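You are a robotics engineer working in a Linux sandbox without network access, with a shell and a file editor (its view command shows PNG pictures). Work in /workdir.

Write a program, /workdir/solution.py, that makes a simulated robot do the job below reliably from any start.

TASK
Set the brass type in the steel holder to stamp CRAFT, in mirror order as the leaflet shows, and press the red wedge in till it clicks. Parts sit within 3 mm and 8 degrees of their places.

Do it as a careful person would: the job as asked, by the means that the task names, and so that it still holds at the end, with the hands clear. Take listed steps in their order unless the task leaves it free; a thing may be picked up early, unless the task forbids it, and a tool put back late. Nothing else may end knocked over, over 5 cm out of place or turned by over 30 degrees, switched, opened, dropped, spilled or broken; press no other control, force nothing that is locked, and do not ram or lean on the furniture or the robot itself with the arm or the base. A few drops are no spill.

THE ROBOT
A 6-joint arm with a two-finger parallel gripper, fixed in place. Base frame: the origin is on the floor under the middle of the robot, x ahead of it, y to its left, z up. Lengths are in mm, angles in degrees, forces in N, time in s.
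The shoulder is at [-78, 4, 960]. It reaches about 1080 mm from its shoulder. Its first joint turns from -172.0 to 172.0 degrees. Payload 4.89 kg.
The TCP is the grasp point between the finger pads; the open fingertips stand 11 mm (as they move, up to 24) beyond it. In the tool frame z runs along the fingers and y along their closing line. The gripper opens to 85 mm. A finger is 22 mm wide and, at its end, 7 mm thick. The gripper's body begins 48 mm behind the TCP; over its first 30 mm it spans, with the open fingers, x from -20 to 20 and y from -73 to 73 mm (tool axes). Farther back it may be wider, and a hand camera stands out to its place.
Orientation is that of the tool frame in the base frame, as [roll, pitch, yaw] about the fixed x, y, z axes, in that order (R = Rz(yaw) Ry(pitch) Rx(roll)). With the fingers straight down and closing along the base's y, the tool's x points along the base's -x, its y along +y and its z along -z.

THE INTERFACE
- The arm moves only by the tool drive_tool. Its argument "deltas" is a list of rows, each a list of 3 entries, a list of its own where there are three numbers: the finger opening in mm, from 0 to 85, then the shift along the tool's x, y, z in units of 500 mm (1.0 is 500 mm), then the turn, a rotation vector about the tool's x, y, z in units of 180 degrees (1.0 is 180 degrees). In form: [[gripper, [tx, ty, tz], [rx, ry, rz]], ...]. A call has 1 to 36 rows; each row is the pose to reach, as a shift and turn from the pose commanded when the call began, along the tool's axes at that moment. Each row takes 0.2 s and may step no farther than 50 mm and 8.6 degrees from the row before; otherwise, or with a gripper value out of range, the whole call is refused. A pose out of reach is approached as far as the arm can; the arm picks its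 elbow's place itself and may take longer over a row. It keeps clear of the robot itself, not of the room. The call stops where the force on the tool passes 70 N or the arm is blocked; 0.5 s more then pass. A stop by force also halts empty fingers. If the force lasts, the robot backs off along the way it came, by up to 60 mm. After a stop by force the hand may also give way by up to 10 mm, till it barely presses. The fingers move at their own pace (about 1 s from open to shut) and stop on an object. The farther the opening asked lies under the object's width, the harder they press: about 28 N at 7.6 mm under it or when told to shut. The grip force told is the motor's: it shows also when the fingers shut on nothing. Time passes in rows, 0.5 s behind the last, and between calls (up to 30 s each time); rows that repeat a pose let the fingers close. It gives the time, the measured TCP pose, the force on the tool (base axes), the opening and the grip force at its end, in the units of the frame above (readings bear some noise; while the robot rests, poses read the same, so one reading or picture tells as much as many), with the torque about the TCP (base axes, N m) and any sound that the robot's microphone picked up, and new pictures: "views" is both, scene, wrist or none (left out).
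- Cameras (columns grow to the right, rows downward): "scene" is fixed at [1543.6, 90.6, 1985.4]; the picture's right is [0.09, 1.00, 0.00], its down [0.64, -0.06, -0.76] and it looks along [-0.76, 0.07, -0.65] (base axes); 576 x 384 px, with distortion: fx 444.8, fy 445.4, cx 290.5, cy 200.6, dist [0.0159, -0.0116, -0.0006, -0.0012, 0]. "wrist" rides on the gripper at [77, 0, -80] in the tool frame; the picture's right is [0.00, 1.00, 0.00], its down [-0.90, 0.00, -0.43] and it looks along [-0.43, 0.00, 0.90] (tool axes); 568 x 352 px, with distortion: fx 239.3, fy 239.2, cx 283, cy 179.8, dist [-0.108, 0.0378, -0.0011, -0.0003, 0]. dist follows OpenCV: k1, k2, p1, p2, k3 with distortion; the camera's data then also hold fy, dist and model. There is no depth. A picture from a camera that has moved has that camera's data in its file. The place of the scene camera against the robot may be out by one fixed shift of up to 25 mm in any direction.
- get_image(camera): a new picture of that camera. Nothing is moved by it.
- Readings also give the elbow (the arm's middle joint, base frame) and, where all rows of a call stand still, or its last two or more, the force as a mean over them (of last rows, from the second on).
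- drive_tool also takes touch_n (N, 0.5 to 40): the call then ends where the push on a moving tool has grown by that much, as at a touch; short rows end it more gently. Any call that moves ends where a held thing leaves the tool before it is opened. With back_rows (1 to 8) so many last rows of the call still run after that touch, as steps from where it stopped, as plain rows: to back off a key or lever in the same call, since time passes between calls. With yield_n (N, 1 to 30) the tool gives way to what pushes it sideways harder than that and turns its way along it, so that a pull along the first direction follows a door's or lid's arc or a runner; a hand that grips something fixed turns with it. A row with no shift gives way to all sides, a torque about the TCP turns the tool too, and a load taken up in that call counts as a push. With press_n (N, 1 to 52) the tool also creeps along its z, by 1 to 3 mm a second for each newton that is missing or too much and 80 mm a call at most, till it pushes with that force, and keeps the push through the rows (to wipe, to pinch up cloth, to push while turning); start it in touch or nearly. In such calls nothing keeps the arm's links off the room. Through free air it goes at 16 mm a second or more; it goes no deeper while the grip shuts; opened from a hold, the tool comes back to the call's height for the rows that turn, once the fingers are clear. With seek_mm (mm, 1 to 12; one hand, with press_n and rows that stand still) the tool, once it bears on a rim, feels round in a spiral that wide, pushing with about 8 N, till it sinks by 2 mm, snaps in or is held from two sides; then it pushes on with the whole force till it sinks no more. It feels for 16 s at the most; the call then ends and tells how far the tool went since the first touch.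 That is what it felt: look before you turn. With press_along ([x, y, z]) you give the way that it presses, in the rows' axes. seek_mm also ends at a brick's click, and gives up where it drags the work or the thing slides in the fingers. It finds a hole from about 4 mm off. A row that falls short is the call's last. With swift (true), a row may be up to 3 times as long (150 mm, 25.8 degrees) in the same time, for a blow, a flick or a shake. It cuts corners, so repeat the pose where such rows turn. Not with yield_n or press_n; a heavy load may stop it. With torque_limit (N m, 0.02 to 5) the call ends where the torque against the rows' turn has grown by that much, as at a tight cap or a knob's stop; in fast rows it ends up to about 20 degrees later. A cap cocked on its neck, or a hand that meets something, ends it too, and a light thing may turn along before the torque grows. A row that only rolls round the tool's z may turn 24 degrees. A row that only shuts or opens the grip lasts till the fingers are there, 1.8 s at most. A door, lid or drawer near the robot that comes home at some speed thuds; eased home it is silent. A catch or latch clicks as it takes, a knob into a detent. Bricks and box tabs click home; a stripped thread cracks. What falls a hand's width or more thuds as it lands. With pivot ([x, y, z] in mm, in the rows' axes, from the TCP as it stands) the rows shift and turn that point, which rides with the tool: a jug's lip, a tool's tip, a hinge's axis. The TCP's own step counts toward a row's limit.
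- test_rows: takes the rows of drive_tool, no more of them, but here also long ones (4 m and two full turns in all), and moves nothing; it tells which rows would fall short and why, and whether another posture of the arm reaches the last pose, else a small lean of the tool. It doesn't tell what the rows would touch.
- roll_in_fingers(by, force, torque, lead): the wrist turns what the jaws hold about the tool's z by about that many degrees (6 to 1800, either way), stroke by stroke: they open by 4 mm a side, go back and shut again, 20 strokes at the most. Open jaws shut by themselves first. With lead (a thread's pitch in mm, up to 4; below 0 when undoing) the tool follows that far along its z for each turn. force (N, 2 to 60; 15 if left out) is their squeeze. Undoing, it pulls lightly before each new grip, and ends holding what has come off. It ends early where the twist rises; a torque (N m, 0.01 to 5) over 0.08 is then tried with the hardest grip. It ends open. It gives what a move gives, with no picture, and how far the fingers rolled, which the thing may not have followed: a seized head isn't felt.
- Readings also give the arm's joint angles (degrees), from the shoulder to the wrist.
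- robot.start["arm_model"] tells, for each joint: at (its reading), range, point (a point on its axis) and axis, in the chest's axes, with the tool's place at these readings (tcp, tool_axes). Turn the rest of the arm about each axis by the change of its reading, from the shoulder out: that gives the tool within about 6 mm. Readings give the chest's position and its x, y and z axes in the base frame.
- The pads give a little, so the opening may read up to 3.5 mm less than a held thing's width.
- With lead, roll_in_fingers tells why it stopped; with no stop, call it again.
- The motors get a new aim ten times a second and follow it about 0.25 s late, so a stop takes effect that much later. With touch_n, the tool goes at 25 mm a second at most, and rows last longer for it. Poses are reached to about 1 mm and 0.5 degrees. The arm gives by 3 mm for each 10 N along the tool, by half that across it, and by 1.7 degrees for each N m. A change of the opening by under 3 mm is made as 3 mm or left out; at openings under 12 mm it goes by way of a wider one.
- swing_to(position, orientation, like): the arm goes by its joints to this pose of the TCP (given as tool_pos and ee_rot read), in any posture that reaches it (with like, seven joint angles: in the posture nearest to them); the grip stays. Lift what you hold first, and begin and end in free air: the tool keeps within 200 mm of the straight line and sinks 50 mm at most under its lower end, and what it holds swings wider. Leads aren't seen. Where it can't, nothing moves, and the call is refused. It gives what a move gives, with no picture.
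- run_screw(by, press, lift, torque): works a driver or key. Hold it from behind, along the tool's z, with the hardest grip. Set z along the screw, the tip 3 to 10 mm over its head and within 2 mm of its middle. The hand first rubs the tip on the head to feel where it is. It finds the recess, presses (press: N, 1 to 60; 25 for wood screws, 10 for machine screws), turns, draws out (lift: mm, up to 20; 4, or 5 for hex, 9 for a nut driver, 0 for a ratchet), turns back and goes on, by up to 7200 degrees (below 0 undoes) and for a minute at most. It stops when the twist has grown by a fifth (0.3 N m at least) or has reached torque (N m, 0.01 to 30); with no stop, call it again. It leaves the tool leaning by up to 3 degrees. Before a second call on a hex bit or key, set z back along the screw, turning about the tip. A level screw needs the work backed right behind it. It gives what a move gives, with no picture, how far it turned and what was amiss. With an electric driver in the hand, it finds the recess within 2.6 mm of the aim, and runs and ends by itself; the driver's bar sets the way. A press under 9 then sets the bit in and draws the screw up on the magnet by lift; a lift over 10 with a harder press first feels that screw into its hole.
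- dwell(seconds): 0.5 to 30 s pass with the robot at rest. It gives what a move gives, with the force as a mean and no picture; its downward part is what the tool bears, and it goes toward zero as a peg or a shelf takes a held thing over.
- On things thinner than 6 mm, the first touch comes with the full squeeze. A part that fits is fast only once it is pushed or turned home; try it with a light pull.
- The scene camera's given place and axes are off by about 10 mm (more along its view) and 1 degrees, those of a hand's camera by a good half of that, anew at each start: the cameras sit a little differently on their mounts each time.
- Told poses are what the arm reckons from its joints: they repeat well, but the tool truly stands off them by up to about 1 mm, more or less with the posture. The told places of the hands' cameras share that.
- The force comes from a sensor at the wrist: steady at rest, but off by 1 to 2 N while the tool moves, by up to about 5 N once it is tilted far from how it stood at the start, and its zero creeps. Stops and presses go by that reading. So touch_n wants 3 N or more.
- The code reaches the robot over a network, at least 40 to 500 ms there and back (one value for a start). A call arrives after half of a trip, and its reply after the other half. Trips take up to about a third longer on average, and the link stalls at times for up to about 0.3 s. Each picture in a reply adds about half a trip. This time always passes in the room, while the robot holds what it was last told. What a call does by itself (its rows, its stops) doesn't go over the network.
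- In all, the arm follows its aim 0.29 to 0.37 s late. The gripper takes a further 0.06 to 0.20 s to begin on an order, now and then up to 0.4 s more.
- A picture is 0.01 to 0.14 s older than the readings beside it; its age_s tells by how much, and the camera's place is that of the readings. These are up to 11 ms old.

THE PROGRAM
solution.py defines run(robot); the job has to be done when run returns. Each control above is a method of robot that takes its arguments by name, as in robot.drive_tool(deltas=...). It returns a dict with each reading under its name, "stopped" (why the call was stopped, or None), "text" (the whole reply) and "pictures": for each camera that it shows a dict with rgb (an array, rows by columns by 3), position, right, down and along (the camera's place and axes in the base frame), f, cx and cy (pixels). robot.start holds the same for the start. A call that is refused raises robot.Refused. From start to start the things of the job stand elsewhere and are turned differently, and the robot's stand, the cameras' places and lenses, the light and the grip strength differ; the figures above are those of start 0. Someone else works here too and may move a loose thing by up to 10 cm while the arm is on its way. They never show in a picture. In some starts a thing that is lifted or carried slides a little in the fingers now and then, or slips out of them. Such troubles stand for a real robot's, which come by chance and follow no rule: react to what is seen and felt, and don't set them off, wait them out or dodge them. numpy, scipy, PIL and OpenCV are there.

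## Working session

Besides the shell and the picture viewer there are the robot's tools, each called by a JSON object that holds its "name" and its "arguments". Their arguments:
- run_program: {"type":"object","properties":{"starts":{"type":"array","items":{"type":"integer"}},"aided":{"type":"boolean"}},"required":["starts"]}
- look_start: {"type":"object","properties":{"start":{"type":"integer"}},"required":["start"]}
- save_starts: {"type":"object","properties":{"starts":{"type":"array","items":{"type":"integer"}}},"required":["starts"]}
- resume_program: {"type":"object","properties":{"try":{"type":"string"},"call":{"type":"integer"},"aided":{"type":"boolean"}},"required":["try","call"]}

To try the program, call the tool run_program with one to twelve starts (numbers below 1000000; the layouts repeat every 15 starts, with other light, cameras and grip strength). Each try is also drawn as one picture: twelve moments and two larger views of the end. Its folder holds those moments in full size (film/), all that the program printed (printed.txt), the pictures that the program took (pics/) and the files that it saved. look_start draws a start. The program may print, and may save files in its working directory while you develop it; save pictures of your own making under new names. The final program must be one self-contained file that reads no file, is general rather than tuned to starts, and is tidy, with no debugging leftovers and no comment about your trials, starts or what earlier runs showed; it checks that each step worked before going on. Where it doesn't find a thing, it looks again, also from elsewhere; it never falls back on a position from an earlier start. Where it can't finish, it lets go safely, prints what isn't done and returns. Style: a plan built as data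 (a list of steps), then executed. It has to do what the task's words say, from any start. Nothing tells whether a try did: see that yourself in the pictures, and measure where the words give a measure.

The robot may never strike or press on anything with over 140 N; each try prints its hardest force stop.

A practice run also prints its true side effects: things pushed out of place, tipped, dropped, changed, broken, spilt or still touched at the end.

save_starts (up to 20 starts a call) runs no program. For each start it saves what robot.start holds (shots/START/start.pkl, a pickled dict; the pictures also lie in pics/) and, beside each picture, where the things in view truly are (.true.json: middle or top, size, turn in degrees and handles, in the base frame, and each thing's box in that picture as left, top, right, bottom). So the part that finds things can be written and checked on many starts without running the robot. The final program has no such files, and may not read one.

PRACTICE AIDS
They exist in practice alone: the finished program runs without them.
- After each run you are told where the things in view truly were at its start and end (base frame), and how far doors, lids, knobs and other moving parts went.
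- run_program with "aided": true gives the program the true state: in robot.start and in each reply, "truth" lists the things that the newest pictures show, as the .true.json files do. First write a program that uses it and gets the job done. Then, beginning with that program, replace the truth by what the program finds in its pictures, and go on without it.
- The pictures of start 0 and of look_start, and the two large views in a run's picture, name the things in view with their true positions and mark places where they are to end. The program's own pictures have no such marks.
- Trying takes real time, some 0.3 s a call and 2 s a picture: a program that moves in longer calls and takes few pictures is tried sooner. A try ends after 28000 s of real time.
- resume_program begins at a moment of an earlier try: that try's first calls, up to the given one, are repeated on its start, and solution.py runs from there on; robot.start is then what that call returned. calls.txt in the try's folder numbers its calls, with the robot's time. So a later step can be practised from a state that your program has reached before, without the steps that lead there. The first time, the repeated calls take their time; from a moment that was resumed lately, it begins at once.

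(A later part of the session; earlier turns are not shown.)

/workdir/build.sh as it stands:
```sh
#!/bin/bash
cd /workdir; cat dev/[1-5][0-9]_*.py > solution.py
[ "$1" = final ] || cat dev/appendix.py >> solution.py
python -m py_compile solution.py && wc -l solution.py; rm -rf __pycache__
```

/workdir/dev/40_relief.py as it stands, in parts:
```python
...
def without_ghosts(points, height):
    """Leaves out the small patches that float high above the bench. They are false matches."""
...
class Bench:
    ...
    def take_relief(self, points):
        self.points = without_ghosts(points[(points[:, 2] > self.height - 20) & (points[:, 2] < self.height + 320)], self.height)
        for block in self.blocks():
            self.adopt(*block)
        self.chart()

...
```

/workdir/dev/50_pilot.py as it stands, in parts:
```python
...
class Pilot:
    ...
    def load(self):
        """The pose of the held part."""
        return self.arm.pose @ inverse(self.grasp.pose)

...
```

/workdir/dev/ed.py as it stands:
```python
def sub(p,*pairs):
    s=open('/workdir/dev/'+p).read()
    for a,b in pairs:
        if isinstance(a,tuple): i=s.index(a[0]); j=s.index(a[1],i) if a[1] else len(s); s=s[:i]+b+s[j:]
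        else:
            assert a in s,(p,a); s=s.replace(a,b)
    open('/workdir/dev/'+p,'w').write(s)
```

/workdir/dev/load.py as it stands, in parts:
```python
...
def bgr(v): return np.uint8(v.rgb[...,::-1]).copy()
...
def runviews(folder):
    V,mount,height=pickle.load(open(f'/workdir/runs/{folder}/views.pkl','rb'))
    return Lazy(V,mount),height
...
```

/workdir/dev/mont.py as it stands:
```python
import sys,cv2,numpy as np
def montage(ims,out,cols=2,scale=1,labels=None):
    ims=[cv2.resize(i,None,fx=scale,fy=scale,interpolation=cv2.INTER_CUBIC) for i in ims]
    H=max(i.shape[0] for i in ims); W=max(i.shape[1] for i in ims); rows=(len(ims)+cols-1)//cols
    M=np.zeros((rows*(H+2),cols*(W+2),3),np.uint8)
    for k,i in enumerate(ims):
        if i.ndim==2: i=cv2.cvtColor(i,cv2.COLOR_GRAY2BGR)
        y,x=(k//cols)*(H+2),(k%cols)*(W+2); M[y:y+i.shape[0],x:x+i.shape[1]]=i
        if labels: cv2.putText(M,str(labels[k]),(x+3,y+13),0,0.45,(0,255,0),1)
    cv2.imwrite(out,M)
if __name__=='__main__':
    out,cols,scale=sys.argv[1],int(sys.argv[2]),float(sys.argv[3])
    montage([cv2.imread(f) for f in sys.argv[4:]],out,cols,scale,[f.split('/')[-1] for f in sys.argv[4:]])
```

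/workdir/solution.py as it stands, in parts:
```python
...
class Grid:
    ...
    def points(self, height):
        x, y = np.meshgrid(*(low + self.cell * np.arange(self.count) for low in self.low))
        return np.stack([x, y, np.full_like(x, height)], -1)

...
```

```bash
cd /workdir && awk '/INJECT/{c++} c==1' runs/046_start318/dev.log | grep -v " look " | cut -c1-230 | head -40
```

```text
 417.7 INJECT ['drop', 'R', 0, 60, 25, 0]
 427.1 set_letter R RAISED Trouble('injected drop')
 427.1 recover 1 ...
 429.1   put_by  ...
 442.9     measure_holder -> True [[348.1 737.6 764.4] yaw 127.9 tilt 0.0]TRUE [348.0, 737.0, 752.0] yaw 128.0 tilt 0
 442.9   locate_holder -> None 
 461.3       read_glyph -> [[290.2 714.3 752.1] yaw 127.7 tilt 0.9] 
 461.3     examine R [289.8 714.3 751.9] -> True [[290.2 714.3 751.9] yaw 127.7 tilt 0.0]TRUE [290.0, 714.0, 752.0] yaw 128.0 tilt 0
 461.3   locate R -> None 
 476.5       guess_pose -> [[301.6 654.2 754.8] yaw 150.9 tilt 1.0] 
 492.1       guess_pose -> [[301.6 654.2 755. ] yaw 149.5 tilt 0.3] 
 492.1     examine wedge [300.8 654.3 755.5] -> True [[301.6 654.2 755.4] yaw 149.5 tilt 0.0]TRUE [301.0, 654.0, 755.0] yaw -30.0 tilt 0
 492.1   locate wedge -> None 
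 504.0   confirm_holder -> True [[348.1 737.5 764.4] yaw 127.9 tilt 0.0]TRUE [348.0, 737.0, 752.0] yaw 128.0 tilt 0
 504.0   refit C v65  q 0.976 (array([-0.3, -0.4,  0. ]), array([ 0. ,  0. , -0.4])) [[322.3 771.2 765.9] yaw 127.5 tilt 0.0] TRUE [322.0, 771.0, 766.0] yaw 128.0 tilt 0
 504.0 set_letter R ...
 511.1       refit R v66  q 0.901 (array([-0.2, -0.1,  0. ]), array([0. , 0. , 0.6])) [[290.4 714.3 751.9] yaw 128.2 tilt 0.0] TRUE [290.0, 714.0, 752.0] yaw 128.0 tilt 0
 516.4     pick R G([[-3.  -0.  23.6] yaw 180.0 tilt 180.0] w22 c0.9 dn0) RAISED Trouble("stopped in row 1: the force on the tool changed by as much as was asked; the commanded pose now lies on the row's line, as far along as the 
 516.4   fetch RAISED Trouble("stopped in row 1: the force on the tool changed by as much as was asked; the commanded pose now lies on the row's line, as far along as the t
 516.4 set_letter R RAISED Trouble("stopped in row 1: the force on the tool changed by as much as was asked; the commanded pose now lies on the row's line, as far along as the t
 516.4 recover 2 ...
 519.4   put_by  ...
 533.4     measure_holder -> True [[348.2 737.6 764.4] yaw 127.9 tilt 0.0]TRUE [348.0, 737.0, 752.0] yaw 128.0 tilt 0
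 533.4   locate_holder -> None 
 585.6   confirm_holder -> True [[348.3 737.6 764.4] yaw 127.9 tilt 0.0]TRUE [348.0, 737.0, 752.0] yaw 128.0 tilt 0
 585.6   refit C v77  q 0.977 (array([-0.3, -0.3,  0. ]), array([ 0. ,  0. , -0.5])) [[322.5 771.3 765.9] yaw 127.4 tilt 0.0] TRUE [322.0, 771.0, 766.0] yaw 128.0 tilt 0
 585.6 set_letter R ...
 588.3       refit R v78  q 0.880 (array([0.2, 0.1, 0. ]), array([ 0. ,  0. , -0.4])) [[290.2 714.4 751.9] yaw 127.9 tilt 0.0] TRUE [290.0, 714.0, 752.0] yaw 128.0 tilt 0
 594.0     pick R G([[-3.   0.  23.6] yaw 0.0 tilt 180.0] w22 c0.9 dn0) RAISED Trouble("stopped in row 2: the force on the tool changed by as much as was asked; the commanded pose now lies on the row's line, as far along as the t
 594.0   fetch RAISED Trouble("stopped in row 2: the force on the tool changed by as much as was asked; the commanded pose now lies on the row's line, as far along as the t
 594.0 set_letter R RAISED Trouble("stopped in row 2: the force on the tool changed by as much as was asked; the commanded pose now lies on the row's line, as far along as the t
 594.0 recover 3 ...
 596.8   put_by  ...
 605.3     measure_holder -> True [[348.2 737.4 764.4] yaw 127.9 tilt 0.0]TRUE [348.0, 737.0, 752.0] yaw 128.0 tilt 0
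 605.3   locate_holder -> None 
 616.1   confirm_holder -> True [[348.2 737.5 764.4] yaw 127.9 tilt 0.0]TRUE [348.0, 737.0, 752.0] yaw 128.0 tilt 0
 616.1   refit C v81  q 0.974 (array([-0.1, -0.4,  0. ]), array([ 0. ,  0. , -0.5])) [[322.4 771.3 765.9] yaw 127.4 tilt 0.0] TRUE [322.0, 771.0, 766.0] yaw 128.0 tilt 0
 616.1 set_letter R ...
 616.1     transfer -> (13.37, G([[-0.  -5.  24.8] yaw 90.0 tilt 180.0] w19 c0.6 dn0)) 
 624.1       refit R v82  q 0.919 (array([-0.1,  0. ,  0. ]), array([0. , 0. , 0.7])) [[290.2 714.3 751.9] yaw 128.5 tilt 0.0] TRUE [290.0, 714.0, 752.0] yaw 128.0 tilt 0
```

```bash
cd /workdir && grep -v " look " runs/046_start326/dev.log | grep -B9 -A3 -m1 "RAISED Trouble('stopped" | cut -c1-230; echo ......; grep -v " look " runs/046_start326/dev.log | grep -B22 -A12 -m1 "RAISED Trouble('F is not" | cut -c1-230
```

```text
......
1460.3     refit F v206 hand q 0.955 (array([-0. ,  0.5,  0.2]), array([-0., -0.,  0.])) [[400.2 827.5 808.4] yaw -11.0 tilt 0.1] TRUE [400.0, 829.0, 808.0] yaw -11.0 tilt 0
1465.3     feel [ -0.5   0.6 -14. ] 4.00 2.50 -> False [394.  828.2 802.6] F [-0.8, 0.4, -0.5] slot [-18.4   0.3  13.2]
1472.3     feel [ -0.  -0. -11.] 4.00 1.20 -> False [394.2 828.6 792.2] F [0.0, 3.7, 0.3] slot [-18.3   0.8   2.8]
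1476.8     feel [-0. -0. -9.] 3.00 0.60 -> True [394.4 828.7 789.7] F [-0.5, 1.5, 0.9] slot [-18.1   0.9   0.3]
1484.2   feel [12.7 -2.4  0. ] 3.00 0.60 -> True [398.7 828.  790.9] F [-0.4, 1.3, -0.7] slot [-13.7   1.    1.5]
1487.2   feel [-0. -0. -4.] 3.00 0.60 -> True [398.2 828.1 789.6] F [-0.6, 1.4, -0.1] slot [-14.3   1.    0.2]
1491.8   check_row v207 ...
1491.8     confirm_holder -> True [[418.7 823.9 764.4] yaw -10.6 tilt 0.0]TRUE [419.0, 825.0, 752.0] yaw -10.0 tilt 0
1491.8     refit C v207  q 0.986 (array([ 0.2, -0.4,  0. ]), array([ 0. ,  0. , -0.2])) [[460.8 815.5 765.9] yaw -10.8 tilt 0.0] TRUE [461.0, 817.0, 766.0] yaw -10.0 tilt 0
1491.8     refit R v207  q 0.967 (array([ 0.5, -0.2,  0. ]), array([ 0. ,  0. , -0.2])) [[443.1 819.  765.9] yaw -10.9 tilt 0.0] TRUE [443.0, 820.0, 766.0] yaw -10.0 tilt 0
1491.8     refit A v207  q 0.957 (array([0.2, 0.2, 0. ]), array([ 0. ,  0. , -0.2])) [[423.5 823.2 765.9] yaw -10.9 tilt 0.0] TRUE [424.0, 824.0, 766.0] yaw -10.0 tilt 0
1491.8     refit F v207  q 0.973 (array([-3.7, -0.3,  0. ]), array([ 0. ,  0. , -0.1])) [[403.1 826.5 765.9] yaw -10.7 tilt 0.0] TRUE [403.0, 827.0, 766.0] yaw -10.0 tilt 0
1494.2     confirm_holder -> True [[418.7 823.7 764.4] yaw -10.6 tilt 0.0]TRUE [419.0, 825.0, 752.0] yaw -10.0 tilt 0
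1494.2     refit C v208  q 0.988 (array([ 0.1, -0.4,  0. ]), array([0. , 0. , 0.2])) [[460.7 815.4 765.9] yaw -10.4 tilt 0.0] TRUE [461.0, 817.0, 766.0] yaw -10.0 tilt 0
1494.2     refit R v208  q 0.980 (array([ 0.5, -0.2,  0. ]), array([ 0. ,  0. , -0.2])) [[443.1 818.9 765.9] yaw -10.8 tilt 0.0] TRUE [443.0, 820.0, 766.0] yaw -10.0 tilt 0
1494.2     refit A v208  q 0.960 (array([0.2, 0.2, 0. ]), array([0. , 0. , 0.1])) [[423.5 823.  765.9] yaw -10.5 tilt 0.0] TRUE [424.0, 824.0, 766.0] yaw -10.0 tilt 0
1494.2     refit F v208  q 0.965 (array([-3.7, -0.3,  0. ]), array([0. , 0. , 0.1])) [[403.1 826.4 765.9] yaw -10.5 tilt 0.0] TRUE [403.0, 827.0, 766.0] yaw -10.0 tilt 0
1496.0     confirm_holder -> True [[418.7 824.  764.4] yaw -10.7 tilt 0.0]TRUE [419.0, 825.0, 752.0] yaw -10.0 tilt 0
1496.0     refit C v209  q 0.985 (array([ 0. , -0.4,  0. ]), array([0. , 0. , 0.5])) [[460.6 815.7 765.9] yaw -10.2 tilt 0.0] TRUE [461.0, 817.0, 766.0] yaw -10.0 tilt 0
1496.0     refit R v209  q 0.973 (array([ 0.3, -0.2,  0. ]), array([ 0. ,  0. , -0.3])) [[443.  819.2 765.9] yaw -11.0 tilt 0.0] TRUE [443.0, 820.0, 766.0] yaw -10.0 tilt 0
1496.0     refit A v209  q 0.961 (array([0.1, 0.2, 0. ]), array([ 0. ,  0. , -0.1])) [[423.5 823.3 765.9] yaw -10.7 tilt 0.0] TRUE [424.0, 824.0, 766.0] yaw -10.0 tilt 0
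1496.0     refit F v209  q 0.969 (array([-3.8, -0.3,  0. ]), array([ 0.,  0., -0.])) [[403.1 826.6 765.9] yaw -10.7 tilt 0.0] TRUE [403.0, 827.0, 766.0] yaw -10.0 tilt 0
1496.0   check_row v207 RAISED Trouble('F is not in its place')
1496.0 set_letter F RAISED Trouble('F is not in its place')
1496.0 recover 1 ...
1497.5   put_by  ...
1506.3     measure_holder -> True [[418.6 823.9 764.4] yaw -10.6 tilt 0.0]TRUE [419.0, 825.0, 752.0] yaw -10.0 tilt 0
1506.3   locate_holder -> None 
1523.0       read_glyph -> [[403.  826.6 765.6] yaw -11.0 tilt 0.2] 
1523.0     examine F [404.8 827.6 766.2] -> True [[403.  826.6 765.9] yaw -11.0 tilt 0.0]TRUE [403.0, 827.0, 766.0] yaw -10.0 tilt 0
1523.0   locate F -> None 
1526.4   confirm_holder -> True [[418.6 823.7 764.4] yaw -10.6 tilt 0.0]TRUE [419.0, 825.0, 752.0] yaw -10.0 tilt 0
1526.4   refit C v215  q 0.991 (array([ 0.2, -0.4,  0. ]), array([ 0. ,  0. , -0.3])) [[460.7 815.3 765.9] yaw -10.9 tilt 0.0] TRUE [461.0, 817.0, 766.0] yaw -10.0 tilt 0
1526.4   refit R v215  q 0.977 (array([ 0.6, -0.2,  0. ]), array([ 0. ,  0. , -0.5])) [[443.1 818.9 765.9] yaw -11.1 tilt 0.0] TRUE [443.0, 820.0, 766.0] yaw -10.0 tilt 0
1526.4   refit A v215  q 0.956 (array([0.3, 0.2, 0. ]), array([ 0. ,  0. , -0.3])) [[423.5 822.9 765.9] yaw -10.9 tilt 0.0] TRUE [424.0, 824.0, 766.0] yaw -10.0 tilt 0
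```

```bash
cd /workdir && awk '$2>508 && $2<520' runs/046_start318/calls.txt | tr '\n' ';'; cat > dev/t_v2.py <<'EOF'
exec(open('/workdir/dev/load.py').read())
V,h=runviews(sys.argv[1]); ks=list(map(int,sys.argv[2:]))
montage([bgr(V[k]) for k in ks],'/workdir/m.png',2,1.2,ks)
EOF
python3 dev/t_v2.py 046_start318 66 78 82 83; grep -B12 -A2 -m1 "RAISED Trouble(\"stopped" runs/046_start326/dev.log | cut -c1-200
```

```text
225 509.5 s drive_tool;226 511.1 s drive_tool;227 511.3 s get_image;228 515.1 s drive_tool;229 516.4 s drive_tool;230 519.4 s drive_tool; 618.9         look [406.9 918.3 750.4] 223.59 -> v95 
 626.5         look [406.  920.6 750.4] -16.41 -> v96 
 626.5         guess_pose -> [[405.6 919.2 749.7] yaw 144.6 tilt 88.8] 
 626.5         look [405.6 919.2 749.7] 144.59 -18 125 0 15 -> None 
 634.1         look [405.6 919.2 749.7] -125.40 -18 125 0 15 -> v97 
 634.1         look [405.6 919.2 749.7] -35.41 -18 125 0 15 -> None 
 634.1         look [405.6 919.2 749.7] 54.60 -18 125 0 15 -> None 
 634.1         guess_pose -> [[405.6 919.2 749.9] yaw 144.4 tilt 89.0] 
 634.1       examine wedge [404.8 919.2 750.4] -> True [[405.6 919.2 750.9] yaw 144.4 tilt 90.0]TRUE [406.0, 920.0, 751.0] yaw -35.0 tilt 90
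 634.1     locate wedge -> None 
 634.1     transfer -> (37.31, G([[ -0.   20.9 -13.9] yaw -90.0 tilt 68.0] w16 c3.4 dn-22)) 
 638.2       refit wedge v98  q 0.018 (array([ 0.1,  0. , -0.5]), array([ 0., -0., -0.])) [[405.2 918.9 750.9] yaw 144.4 tilt 90.0] TRUE [406.0, 920.0, 751.0] yaw -35.0 tilt 90
 643.6     pick wedge G([[ -0.   20.9 -13.9] yaw -90.0 tilt 68.0] w16 c3.4 dn-22) RAISED Trouble("stopped in row 2: the force on the tool changed by as much as was asked; the commanded pose now lies o
 643.6   fetch RAISED Trouble("stopped in row 2: the force on the tool changed by as much as was asked; the commanded pose now lies on the row's line, as far along as the t
 643.6 find_catch  RAISED Trouble("stopped in row 2: the force on the tool changed by as much as was asked; the commanded pose now lies on the row's line, as far along as the t
```

View /workdir/m.png

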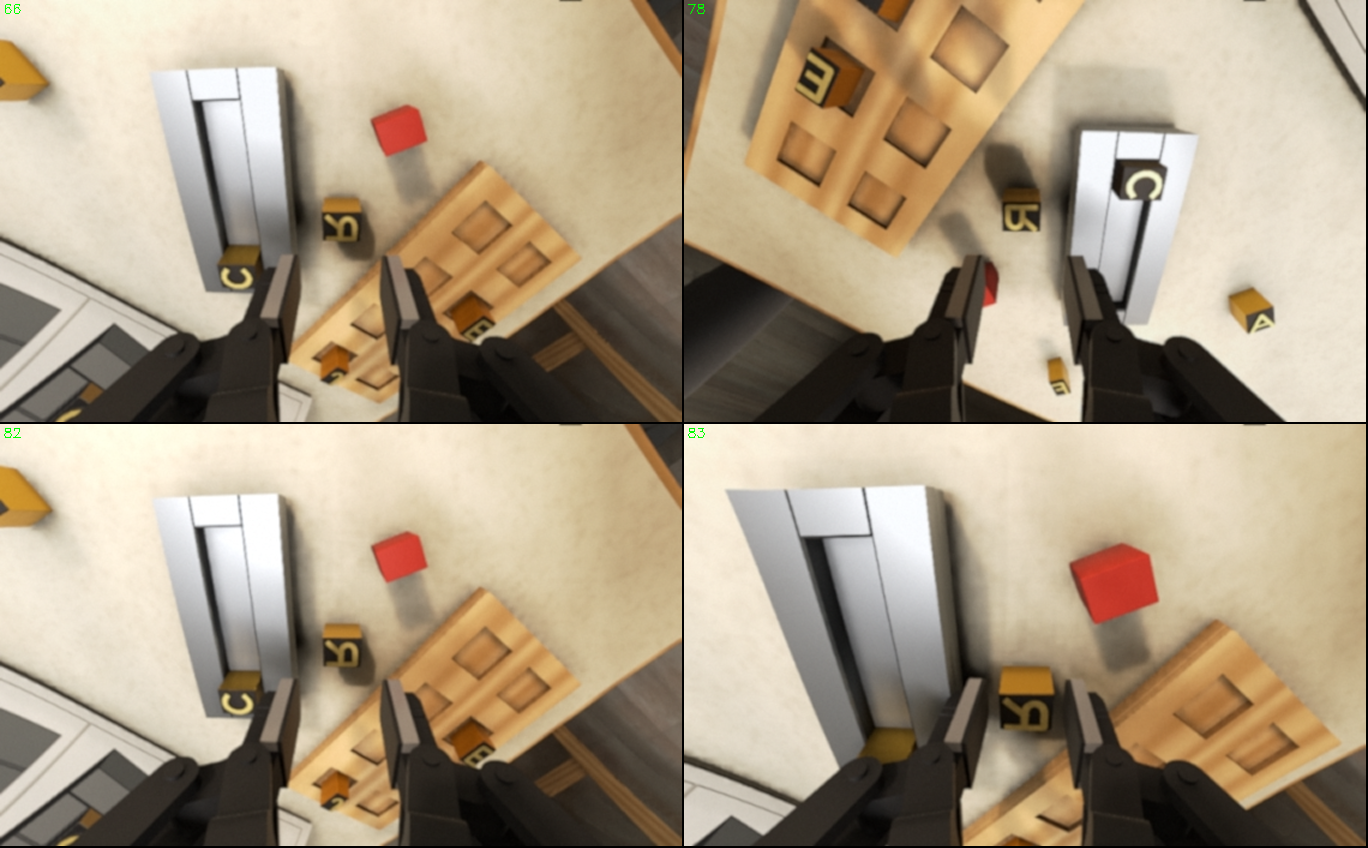

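```bash
cd /workdir && ./build.sh final && python3 - <<'EOF'
import ast,re
src=open('solution.py').read(); tree=ast.parse(src)
names=set()
for n in ast.walk(tree):
    if isinstance(n,(ast.FunctionDef,ast.ClassDef)): names.add(n.name)
    if isinstance(n,ast.Assign):
        for t in ast.walk(n):
            if isinstance(t,ast.Name) and isinstance(t.ctx,ast.Store): names.add(t.id)
            if isinstance(t,ast.Attribute) and isinstance(t.ctx,ast.Store): names.add(t.attr)
print([n for n in names if len(re.findall(r'\b%s\b'%n,src))<2])
for k,l in enumerate(src.split('\n')):
    if len(l)>128: print(k+1,len(l),l.strip()[:60])
print(re.findall(r'open\(|pickle|truth|json',src))
EOF
```

```text
1928 solution.py
['run']
856 129 self.points = without_ghosts(points[(points[:, 2] > self.hei
[]
```

```bash
cd /workdir && cat > /tmp/e2.py <<'EOF'
exec(open('dev/ed.py').read())
sub('40_relief.py',
('''        self.points = without_ghosts(points[(points[:, 2] > self.height - 20) & (points[:, 2] < self.height + 320)], self.height)
''','''        above = points[:, 2] - self.height
        self.points = without_ghosts(points[(above > -20) & (above < 320)], self.height)
'''))
EOF
python3 /tmp/e2.py; ./build.sh final; cp solution.py dev/final_c.py; python3 -c "import solution"
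```

```text
1929 solution.py
```

{"name": "run_program", "arguments": {"starts": [402,403,404,405,406,407,408,409,410,411,412,413]}}

```text
start 402: the program ran to its end; ended at 661 s after 360 calls; force stops 0; side effects: none; picture: runs/047_start402/film.png
truly, at the start (base frame, mm): type holder middle [835.0, -408.0, 752.0], turned 2.0 degrees; letter c type middle [700.0, -367.0, 752.0], turned 75.0 degrees; letter r type middle [795.0, -297.0, 752.0], turned 69.0 degrees; letter a type middle [695.0, -112.0, 752.0], turned -157.0 degrees; letter f type middle [802.0, -252.0, 752.0], turned -20.0 degrees; letter t type middle [846.0, -342.0, 752.0], turned -57.0 degrees; locking wedge middle [952.0, -343.0, 748.0], turned 129.0 degrees; letter e type middle [815.0, -122.0, 762.0], turned -90.0 degrees
truly, at the end (base frame, mm): type holder middle [836.0, -408.0, 752.0], turned 2.0 degrees; letter c type middle [879.0, -406.0, 766.0], turned 2.0 degrees; letter r type middle [861.0, -407.0, 766.0], turned 2.0 degrees; letter a type middle [841.0, -408.0, 766.0], turned 2.0 degrees; letter f type middle [824.0, -408.0, 766.0], turned 2.0 degrees; letter t type middle [810.0, -409.0, 766.0], turned 2.0 degrees; locking wedge middle [792.0, -409.0, 769.0], turned 1.0 degrees; type board middle [840.0, -145.0, 747.0], turned -90.0 degrees; leaflet middle [1106.0, -330.0, 873.0], turned -92.0 degrees; cracked strap middle [1064.0, -644.0, 746.0], turned -82.0 degrees; scrap tray middle [1060.0, -750.0, 752.0], turned -90.0 degrees
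CRAFT is set and the wedge has clicked.

start 403: the program ran to its end; ended at 1237 s after 584 calls; force stops 0; side effects: none; picture: runs/047_start403/film.png
truly, at the start (base frame, mm): type holder middle [422.0, 622.0, 752.0], turned 94.0 degrees; letter c type middle [316.0, 571.0, 752.0], turned -117.0 degrees; letter r type middle [358.0, 701.0, 752.0], turned 92.0 degrees; letter a type middle [250.0, 802.0, 752.0], turned 85.0 degrees; letter f type middle [356.0, 755.0, 752.0], turned 52.0 degrees; letter t type middle [298.0, 827.0, 752.0], turned -163.0 degrees; locking wedge middle [119.0, 827.0, 748.0], turned 158.0 degrees; letter e type middle [122.0, 665.0, 762.0], turned 0.0 degrees; letter g type middle [122.0, 715.0, 762.0], turned -180.0 degrees; type board middle [145.0, 690.0, 747.0], turned 0.0 degrees; letter j type middle [168.0, 765.0, 762.0], turned 0.0 degrees
truly, at the end (base frame, mm): type holder middle [422.0, 623.0, 752.0], turned 94.0 degrees; letter c type middle [419.0, 666.0, 766.0], turned 94.0 degrees; letter r type middle [420.0, 647.0, 766.0], turned 94.0 degrees; letter a type middle [422.0, 628.0, 766.0], turned 94.0 degrees; letter f type middle [423.0, 611.0, 766.0], turned 94.0 degrees; letter t type middle [424.0, 597.0, 766.0], turned 94.0 degrees; locking wedge middle [425.0, 579.0, 769.0], turned 94.0 degrees; type board middle [145.0, 690.0, 747.0], turned 0.0 degrees; letter j type middle [168.0, 765.0, 762.0], turned 0.0 degrees; letter e type middle [122.0, 665.0, 762.0], turned 0.0 degrees; letter g type middle [122.0, 715.0, 762.0], turned -180.0 degrees; cracked strap middle [644.0, 914.0, 746.0], turned 8.0 degrees; leaflet middle [321.0, 986.0, 873.0], turned -7.0 degrees
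Could not feel which end of the slot takes the wedge: wedge slipped out of the fingers.
Could not set R: R slipped out of the fingers.
Could not set R: R slipped out of the fingers.
Could not set R: R slipped out of the fingers.
CRAFT is set and the wedge has clicked.

start 404: the program ran to its end; ended at 977 s after 466 calls; force stops 0; side effects: none; picture: runs/047_start404/film.png
truly, at the start (base frame, mm): type holder middle [270.0, 797.0, 752.0], turned -83.0 degrees; letter c type middle [279.0, 927.0, 752.0], turned -146.0 degrees; letter r type middle [375.0, 770.0, 752.0], turned -58.0 degrees; letter a type middle [163.0, 648.0, 752.0], turned 39.0 degrees; letter f type middle [295.0, 657.0, 752.0], turned 111.0 degrees; letter t type middle [251.0, 631.0, 752.0], turned 111.0 degrees; locking wedge middle [379.0, 835.0, 748.0], turned -42.0 degrees; letter e type middle [122.0, 765.0, 762.0], turned 0.0 degrees; type board middle [145.0, 790.0, 747.0], turned 0.0 degrees
truly, at the end (base frame, mm): type holder middle [270.0, 797.0, 752.0], turned -83.0 degrees; letter c type middle [275.0, 754.0, 766.0], turned -83.0 degrees; letter r type middle [273.0, 772.0, 766.0], turned -83.0 degrees; letter a type middle [270.0, 792.0, 766.0], turned -83.0 degrees; letter f type middle [268.0, 808.0, 766.0], turned -83.0 degrees; letter t type middle [266.0, 823.0, 766.0], turned -83.0 degrees; locking wedge middle [264.0, 840.0, 769.0], turned -83.0 degrees; letter j type middle [168.0, 865.0, 762.0], turned 0.0 degrees; type board middle [145.0, 790.0, 747.0], turned 0.0 degrees; letter g type middle [122.0, 815.0, 762.0], turned -180.0 degrees; letter e type middle [122.0, 765.0, 762.0], turned 0.0 degrees; leaflet middle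 [293.0, 1061.0, 873.0], turned -2.0 degrees; cracked strap middle [644.0, 1014.0, 746.0], turned 8.0 degrees
Could not stand the wedge aside: wedge slipped out of the fingers.
CRAFT is set and the wedge has clicked.

start 405: the program ran to its end; ended at 845 s after 432 calls; force stops 0; side effects: none; picture: runs/047_start405/film.png
truly, at the start (base frame, mm): type holder middle [551.0, 744.0, 752.0], turned -71.0 degrees; letter c type middle [367.0, 589.0, 752.0], turned -153.0 degrees; letter r type middle [268.0, 589.0, 752.0], turned -178.0 degrees; letter a type middle [336.0, 688.0, 752.0], turned 26.0 degrees; letter f type middle [448.0, 625.0, 752.0], turned -33.0 degrees; letter t type middle [373.0, 852.0, 752.0], turned 147.0 degrees; locking wedge middle [393.0, 784.0, 748.0], turned 153.0 degrees; letter e type middle [222.0, 715.0, 762.0], turned 0.0 degrees; letter g type middle [222.0, 765.0, 762.0], turned -180.0 degrees; type board middle [245.0, 740.0, 747.0], turned 0.0 degrees; letter j type middle [268.0, 815.0, 762.0], turned 0.0 degrees
truly, at the end (base frame, mm): type holder middle [551.0, 744.0, 752.0], turned -71.0 degrees; letter c type middle [565.0, 704.0, 766.0], turned -71.0 degrees; letter r type middle [559.0, 721.0, 766.0], turned -71.0 degrees; letter a type middle [552.0, 739.0, 766.0], turned -71.0 degrees; letter f type middle [547.0, 755.0, 766.0], turned -71.0 degrees; letter t type middle [542.0, 769.0, 766.0], turned -71.0 degrees; locking wedge middle [536.0, 785.0, 769.0], turned -70.0 degrees; leaflet middle [476.0, 1014.0, 873.0], turned 7.0 degrees; cracked strap middle [744.0, 964.0, 746.0], turned 8.0 degrees; type board middle [245.0, 740.0, 747.0], turned 0.0 degrees; letter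 g type middle [222.0, 765.0, 762.0], turned -180.0 degrees; letter e type middle [222.0, 715.0, 762.0], turned 0.0 degrees; scrap tray middle [850.0, 960.0, 752.0], turned 0.0 degrees
Could not set T: T slipped out of the fingers.
CRAFT is set and the wedge has clicked.

start 406: the program ran to its end; ended at 736 s after 372 calls; force stops 0; side effects: none; picture: runs/047_start406/film.png
truly, at the start (base frame, mm): type holder middle [268.0, 764.0, 752.0], turned 5.0 degrees; letter c type middle [152.0, 883.0, 752.0], turned 84.0 degrees; letter r type middle [218.0, 903.0, 752.0], turned -148.0 degrees; letter a type middle [197.0, 618.0, 752.0], turned 144.0 degrees; letter f type middle [69.0, 568.0, 752.0], turned -31.0 degrees; letter t type middle [242.0, 667.0, 752.0], turned 176.0 degrees; locking wedge middle [366.0, 656.0, 748.0], turned -142.0 degrees
truly, at the end (base frame, mm): type holder middle [269.0, 764.0, 752.0], turned 5.0 degrees; letter c type middle [312.0, 767.0, 766.0], turned 5.0 degrees; letter r type middle [293.0, 766.0, 766.0], turned 5.0 degrees; letter a type middle [274.0, 765.0, 766.0], turned 5.0 degrees; letter f type middle [257.0, 763.0, 766.0], turned 5.0 degrees; letter t type middle [243.0, 761.0, 766.0], turned 5.0 degrees; locking wedge middle [226.0, 760.0, 769.0], turned -175.0 degrees; letter j type middle [118.0, 815.0, 762.0], turned 0.0 degrees; type board middle [95.0, 740.0, 747.0], turned 0.0 degrees; letter g type middle [72.0, 765.0, 762.0], turned -180.0 degrees; letter e type middle [72.0, 715.0, 762.0], turned 0.0 degrees; leaflet middle [239.0, 1049.0, 873.0], turned 0.0 degrees; cracked strap middle [594.0, 964.0, 746.0], turned 8.0 degrees
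CRAFT is set and the wedge has clicked.

start 407: the program ran to its end; ended at 1009 s after 435 calls; force stops 0; side effects: none; picture: runs/047_start407/film.png
truly, at the start (base frame, mm): type holder middle [792.0, -264.0, 752.0], turned -178.0 degrees; letter c type middle [832.0, -66.0, 752.0], turned 157.0 degrees; letter r type middle [909.0, -259.0, 752.0], turned 72.0 degrees; letter a type middle [905.0, -392.0, 752.0], turned -123.0 degrees; letter f type middle [977.0, -85.0, 752.0], turned 14.0 degrees; letter t type middle [666.0, -236.0, 752.0], turned 142.0 degrees; locking wedge middle [875.0, -341.0, 748.0], turned 11.0 degrees
truly, at the end (base frame, mm): type holder middle [792.0, -264.0, 752.0], turned -178.0 degrees; letter c type middle [749.0, -266.0, 766.0], turned -178.0 degrees; letter r type middle [767.0, -265.0, 766.0], turned -178.0 degrees; letter a type middle [787.0, -264.0, 766.0], turned -178.0 degrees; letter f type middle [804.0, -264.0, 766.0], turned -178.0 degrees; letter t type middle [818.0, -264.0, 766.0], turned -179.0 degrees; locking wedge middle [835.0, -263.0, 769.0], turned -178.0 degrees; type board middle [840.0, -145.0, 747.0], turned -90.0 degrees; letter j type middle [915.0, -168.0, 762.0], turned -90.0 degrees; letter e type middle [815.0, -122.0, 762.0], turned -90.0 degrees; letter g type middle [865.0, -122.0, 762.0], turned 90.0 degrees; leaflet middle [1070.0, -327.0, 873.0], turned -90.0 degrees
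CRAFT is set and the wedge has clicked.

start 408: the program ran to its end; ended at 803 s after 446 calls; force stops 0; side effects: none; picture: runs/047_start408/film.png
truly, at the start (base frame, mm): type holder middle [348.0, 737.0, 752.0], turned 128.0 degrees; letter c type middle [186.0, 566.0, 752.0], turned -47.0 degrees; letter r type middle [233.0, 597.0, 752.0], turned 7.0 degrees; letter a type middle [482.0, 758.0, 752.0], turned 64.0 degrees; letter f type middle [414.0, 609.0, 752.0], turned 60.0 degrees; letter t type middle [499.0, 673.0, 752.0], turned 131.0 degrees; locking wedge middle [312.0, 610.0, 748.0], turned 54.0 degrees
truly, at the end (base frame, mm): type holder middle [348.0, 737.0, 752.0], turned 128.0 degrees; letter c type middle [322.0, 771.0, 766.0], turned 128.0 degrees; letter r type middle [333.0, 757.0, 766.0], turned 128.0 degrees; letter a type middle [345.0, 741.0, 766.0], turned 128.0 degrees; letter f type middle [355.0, 728.0, 766.0], turned 128.0 degrees; letter t type middle [364.0, 717.0, 766.0], turned 128.0 degrees; locking wedge middle [375.0, 703.0, 769.0], turned -53.0 degrees; type board middle [195.0, 740.0, 747.0], turned 0.0 degrees; letter j type middle [218.0, 815.0, 762.0], turned 0.0 degrees; letter e type middle [172.0, 715.0, 762.0], turned 0.0 degrees; letter g type middle [172.0, 765.0, 762.0], turned -180.0 degrees; leaflet middle [401.0, 980.0, 873.0], turned -1.0 degrees; cracked strap middle [694.0, 964.0, 746.0], turned 8.0 degrees
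Could not set R: R slipped out of the fingers.
CRAFT is set and the wedge has clicked.

start 409: the program ran to its end; ended at 809 s after 382 calls; force stops 0; side effects: none; picture: runs/047_start409/film.png
truly, at the start (base frame, mm): type holder middle [367.0, 844.0, 752.0], turned 102.0 degrees; letter c type middle [468.0, 811.0, 752.0], turned -126.0 degrees; letter r type middle [188.0, 635.0, 752.0], turned -126.0 degrees; letter a type middle [332.0, 741.0, 752.0], turned 28.0 degrees; letter f type middle [371.0, 636.0, 752.0], turned -153.0 degrees; letter t type middle [275.0, 804.0, 752.0], turned 97.0 degrees; locking wedge middle [400.0, 706.0, 748.0], turned -90.0 degrees; letter e type middle [172.0, 765.0, 762.0], turned 0.0 degrees; type board middle [195.0, 790.0, 747.0], turned 0.0 degrees; letter g type middle [172.0, 815.0, 762.0], turned -180.0 degrees; letter j type middle [218.0, 865.0, 762.0], turned 0.0 degrees
truly, at the end (base frame, mm): type holder middle [367.0, 845.0, 752.0], turned 102.0 degrees; letter c type middle [358.0, 887.0, 766.0], turned 102.0 degrees; letter r type middle [362.0, 869.0, 766.0], turned 102.0 degrees; letter a type middle [366.0, 850.0, 766.0], turned 102.0 degrees; letter f type middle [370.0, 833.0, 766.0], turned 102.0 degrees; letter t type middle [373.0, 819.0, 766.0], turned 102.0 degrees; locking wedge middle [376.0, 802.0, 769.0], turned 102.0 degrees; letter j type middle [218.0, 865.0, 762.0], turned 0.0 degrees; type board middle [195.0, 790.0, 747.0], turned 0.0 degrees; letter g type middle [172.0, 815.0, 762.0], turned -180.0 degrees; letter e type middle [172.0, 765.0, 762.0], turned 0.0 degrees; leaflet middle [390.0, 1053.0, 873.0], turned -5.0 degrees; cracked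 strap middle [694.0, 1014.0, 746.0], turned 8.0 degrees
CRAFT is set and the wedge has clicked.

start 410: the program ran to its end; ended at 709 s after 370 calls; force stops 0; side effects: none; picture: runs/047_start410/film.png
truly, at the start (base frame, mm): type holder middle [862.0, -250.0, 752.0], turned 86.0 degrees; letter c type middle [932.0, -361.0, 752.0], turned 118.0 degrees; letter r type middle [781.0, -358.0, 752.0], turned -22.0 degrees; letter a type middle [662.0, -225.0, 752.0], turned 11.0 degrees; letter f type middle [941.0, -21.0, 752.0], turned 148.0 degrees; letter t type middle [740.0, -300.0, 752.0], turned -127.0 degrees; locking wedge middle [746.0, -233.0, 748.0], turned -89.0 degrees
truly, at the end (base frame, mm): type holder middle [862.0, -250.0, 752.0], turned 86.0 degrees; letter c type middle [865.0, -207.0, 766.0], turned 86.0 degrees; letter r type middle [864.0, -225.0, 766.0], turned 86.0 degrees; letter a type middle [862.0, -245.0, 766.0], turned 86.0 degrees; letter f type middle [861.0, -262.0, 766.0], turned 86.0 degrees; letter t type middle [860.0, -276.0, 766.0], turned 86.0 degrees; locking wedge middle [859.0, -293.0, 769.0], turned -94.0 degrees; type board middle [840.0, -95.0, 747.0], turned -90.0 degrees; leaflet middle [1075.0, -259.0, 873.0], turned -88.0 degrees; letter g type middle [865.0, -72.0, 762.0], turned 90.0 degrees; letter e type middle [815.0, -72.0, 762.0], turned -90.0 degrees; cracked strap middle [1064.0, -594.0, 746.0], turned -82.0 degrees
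CRAFT is set and the wedge has clicked.

start 411: the program ran to its end; ended at 750 s after 369 calls; force stops 0; side effects: none; picture: runs/047_start411/film.png
truly, at the start (base frame, mm): type holder middle [385.0, 774.0, 752.0], turned -169.0 degrees; letter c type middle [269.0, 710.0, 752.0], turned -73.0 degrees; letter r type middle [357.0, 666.0, 752.0], turned -132.0 degrees; letter a type middle [139.0, 868.0, 752.0], turned -10.0 degrees; letter f type middle [405.0, 691.0, 752.0], turned 94.0 degrees; letter t type middle [304.0, 615.0, 752.0], turned -165.0 degrees; locking wedge middle [541.0, 694.0, 748.0], turned 63.0 degrees; letter e type middle [172.0, 715.0, 762.0], turned 0.0 degrees; letter g type middle [172.0, 765.0, 762.0], turned -180.0 degrees; type board middle [195.0, 740.0, 747.0], turned 0.0 degrees; letter j type middle [218.0, 815.0, 762.0], turned 0.0 degrees
truly, at the end (base frame, mm): type holder middle [384.0, 774.0, 752.0], turned -169.0 degrees; letter c type middle [342.0, 765.0, 766.0], turned -169.0 degrees; letter r type middle [360.0, 769.0, 766.0], turned -169.0 degrees; letter a type middle [380.0, 772.0, 766.0], turned -169.0 degrees; letter f type middle [396.0, 775.0, 766.0], turned -169.0 degrees; letter t type middle [410.0, 778.0, 766.0], turned -169.0 degrees; locking wedge middle [427.0, 782.0, 769.0], turned -170.0 degrees; letter j type middle [218.0, 815.0, 762.0], turned 0.0 degrees; leaflet middle [385.0, 1003.0, 873.0], turned -5.0 degrees; type board middle [195.0, 740.0, 747.0], turned 0.0 degrees; letter g type middle [172.0, 765.0, 762.0], turned 180.0 degrees; letter e type middle [172.0, 715.0, 762.0], turned 0.0 degrees; cracked strap middle [694.0, 964.0, 746.0], turned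 8.0 degrees; scrap tray middle [800.0, 960.0, 752.0], turned 0.0 degrees
Could not set C: C slipped out of the fingers.
CRAFT is set and the wedge has clicked.

start 412: the program ran to its end; ended at 1492 s after 770 calls; force stops 0; side effects: none; picture: runs/047_start412/film.png
truly, at the start (base frame, mm): type holder middle [896.0, -369.0, 752.0], turned 66.0 degrees; letter c type middle [709.0, -249.0, 752.0], turned -143.0 degrees; letter r type middle [818.0, -14.0, 752.0], turned -151.0 degrees; letter a type middle [964.0, -121.0, 752.0], turned 102.0 degrees; letter f type middle [714.0, -201.0, 752.0], turned 154.0 degrees; letter t type middle [879.0, -204.0, 752.0], turned 166.0 degrees; locking wedge middle [817.0, -193.0, 748.0], turned -8.0 degrees; letter e type middle [815.0, -72.0, 762.0], turned -90.0 degrees; type board middle [840.0, -95.0, 747.0], turned -90.0 degrees; letter g type middle [865.0, -72.0, 762.0], turned 90.0 degrees
truly, at the end (base frame, mm): type holder middle [896.0, -368.0, 752.0], turned 66.0 degrees; letter c type middle [913.0, -329.0, 766.0], turned 66.0 degrees; letter r type middle [906.0, -346.0, 766.0], turned 66.0 degrees; letter a type middle [897.0, -364.0, 766.0], turned 66.0 degrees; letter f type middle [891.0, -379.0, 766.0], turned 66.0 degrees; letter t type middle [885.0, -393.0, 766.0], turned 66.0 degrees; locking wedge middle [878.0, -408.0, 769.0], turned -114.0 degrees; leaflet middle [1144.0, -274.0, 873.0], turned -87.0 degrees; cracked strap middle [1064.0, -594.0, 746.0], turned -82.0 degrees; type board middle [840.0, -95.0, 747.0], turned -90.0 degrees; scrap tray middle [1060.0, -700.0, 752.0], turned -90.0 degrees
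Could not stand the wedge aside: wedge slipped out of the fingers.
Could not set C: C slipped out of the fingers.
Could not set R: R slipped out of the fingers.
Could not set A: A slipped out of the fingers.
Could not set F: F slipped out of the fingers.
Could not set F: F slipped out of the fingers.
Could not put the wedge in: wedge does not go into the slot.
CRAFT is set and the wedge has clicked.

start 413: the program ran to its end; ended at 644 s after 329 calls; force stops 0; side effects: none; picture: runs/047_start413/film.png
truly, at the start (base frame, mm): type holder middle [876.0, -365.0, 752.0], turned -121.0 degrees; letter c type middle [918.0, -244.0, 752.0], turned -34.0 degrees; letter r type middle [673.0, -84.0, 752.0], turned 92.0 degrees; letter a type middle [692.0, -142.0, 752.0], turned -93.0 degrees; letter f type middle [777.0, -333.0, 752.0], turned -74.0 degrees; letter t type middle [667.0, -265.0, 752.0], turned -117.0 degrees; locking wedge middle [834.0, -235.0, 748.0], turned -63.0 degrees
truly, at the end (base frame, mm): type holder middle [876.0, -365.0, 752.0], turned -121.0 degrees; letter c type middle [854.0, -402.0, 766.0], turned -121.0 degrees; letter r type middle [863.0, -386.0, 766.0], turned -121.0 degrees; letter a type middle [873.0, -369.0, 766.0], turned -121.0 degrees; letter f type middle [882.0, -355.0, 766.0], turned -121.0 degrees; letter t type middle [890.0, -342.0, 766.0], turned -122.0 degrees; locking wedge middle [899.0, -328.0, 769.0], turned -121.0 degrees; letter j type middle [915.0, -118.0, 762.0], turned -90.0 degrees; leaflet middle [1117.0, -257.0, 873.0], turned -105.0 degrees; type board middle [840.0, -95.0, 747.0], turned -90.0 degrees; letter g type middle [865.0, -72.0, 762.0], turned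 90.0 degrees; letter e type middle [815.0, -72.0, 762.0], turned -90.0 degrees; scrap tray middle [1060.0, -700.0, 752.0], turned -90.0 degrees
CRAFT is set and the wedge has clicked.
```

View /workdir/runs/047_start412/film.png

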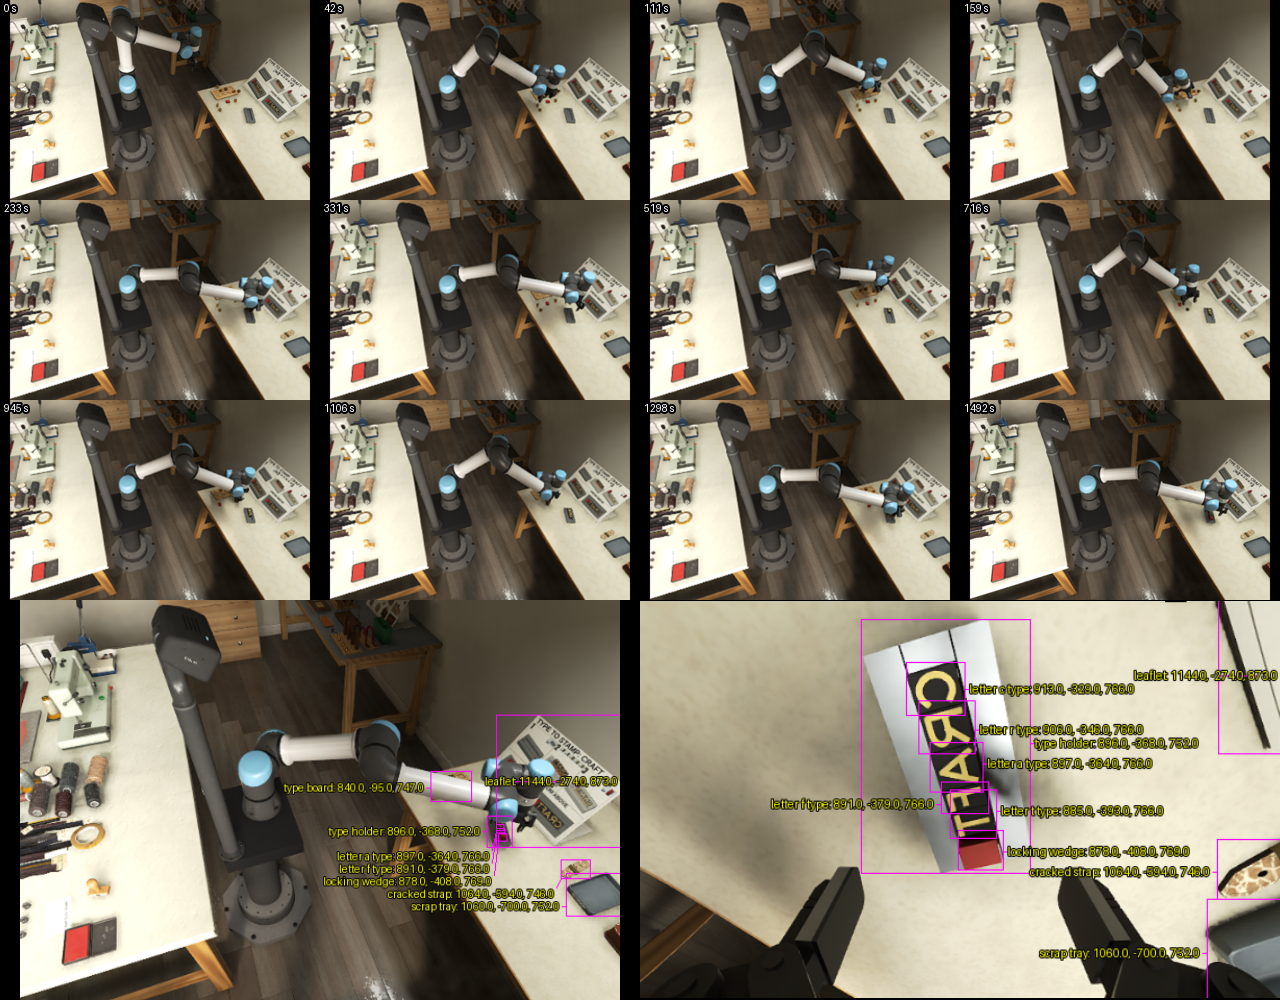

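```bash
cd /workdir && python3 - <<'EOF'
import glob,os,cv2,sys
sys.path.insert(0,'dev')
from mont import montage
ims=[];lab=[]
for s in range(402,414):
    f=sorted(glob.glob(f'runs/047_start{s}/pics/*_wrist.png'),key=lambda f:int(os.path.basename(f).split('_')[0]))[-1]
    ims.append(cv2.imread(f)[20:290,130:440]); lab.append(s)
montage(ims,'m.png',4,1.1,lab)
EOF
```

```text
(no output)
```

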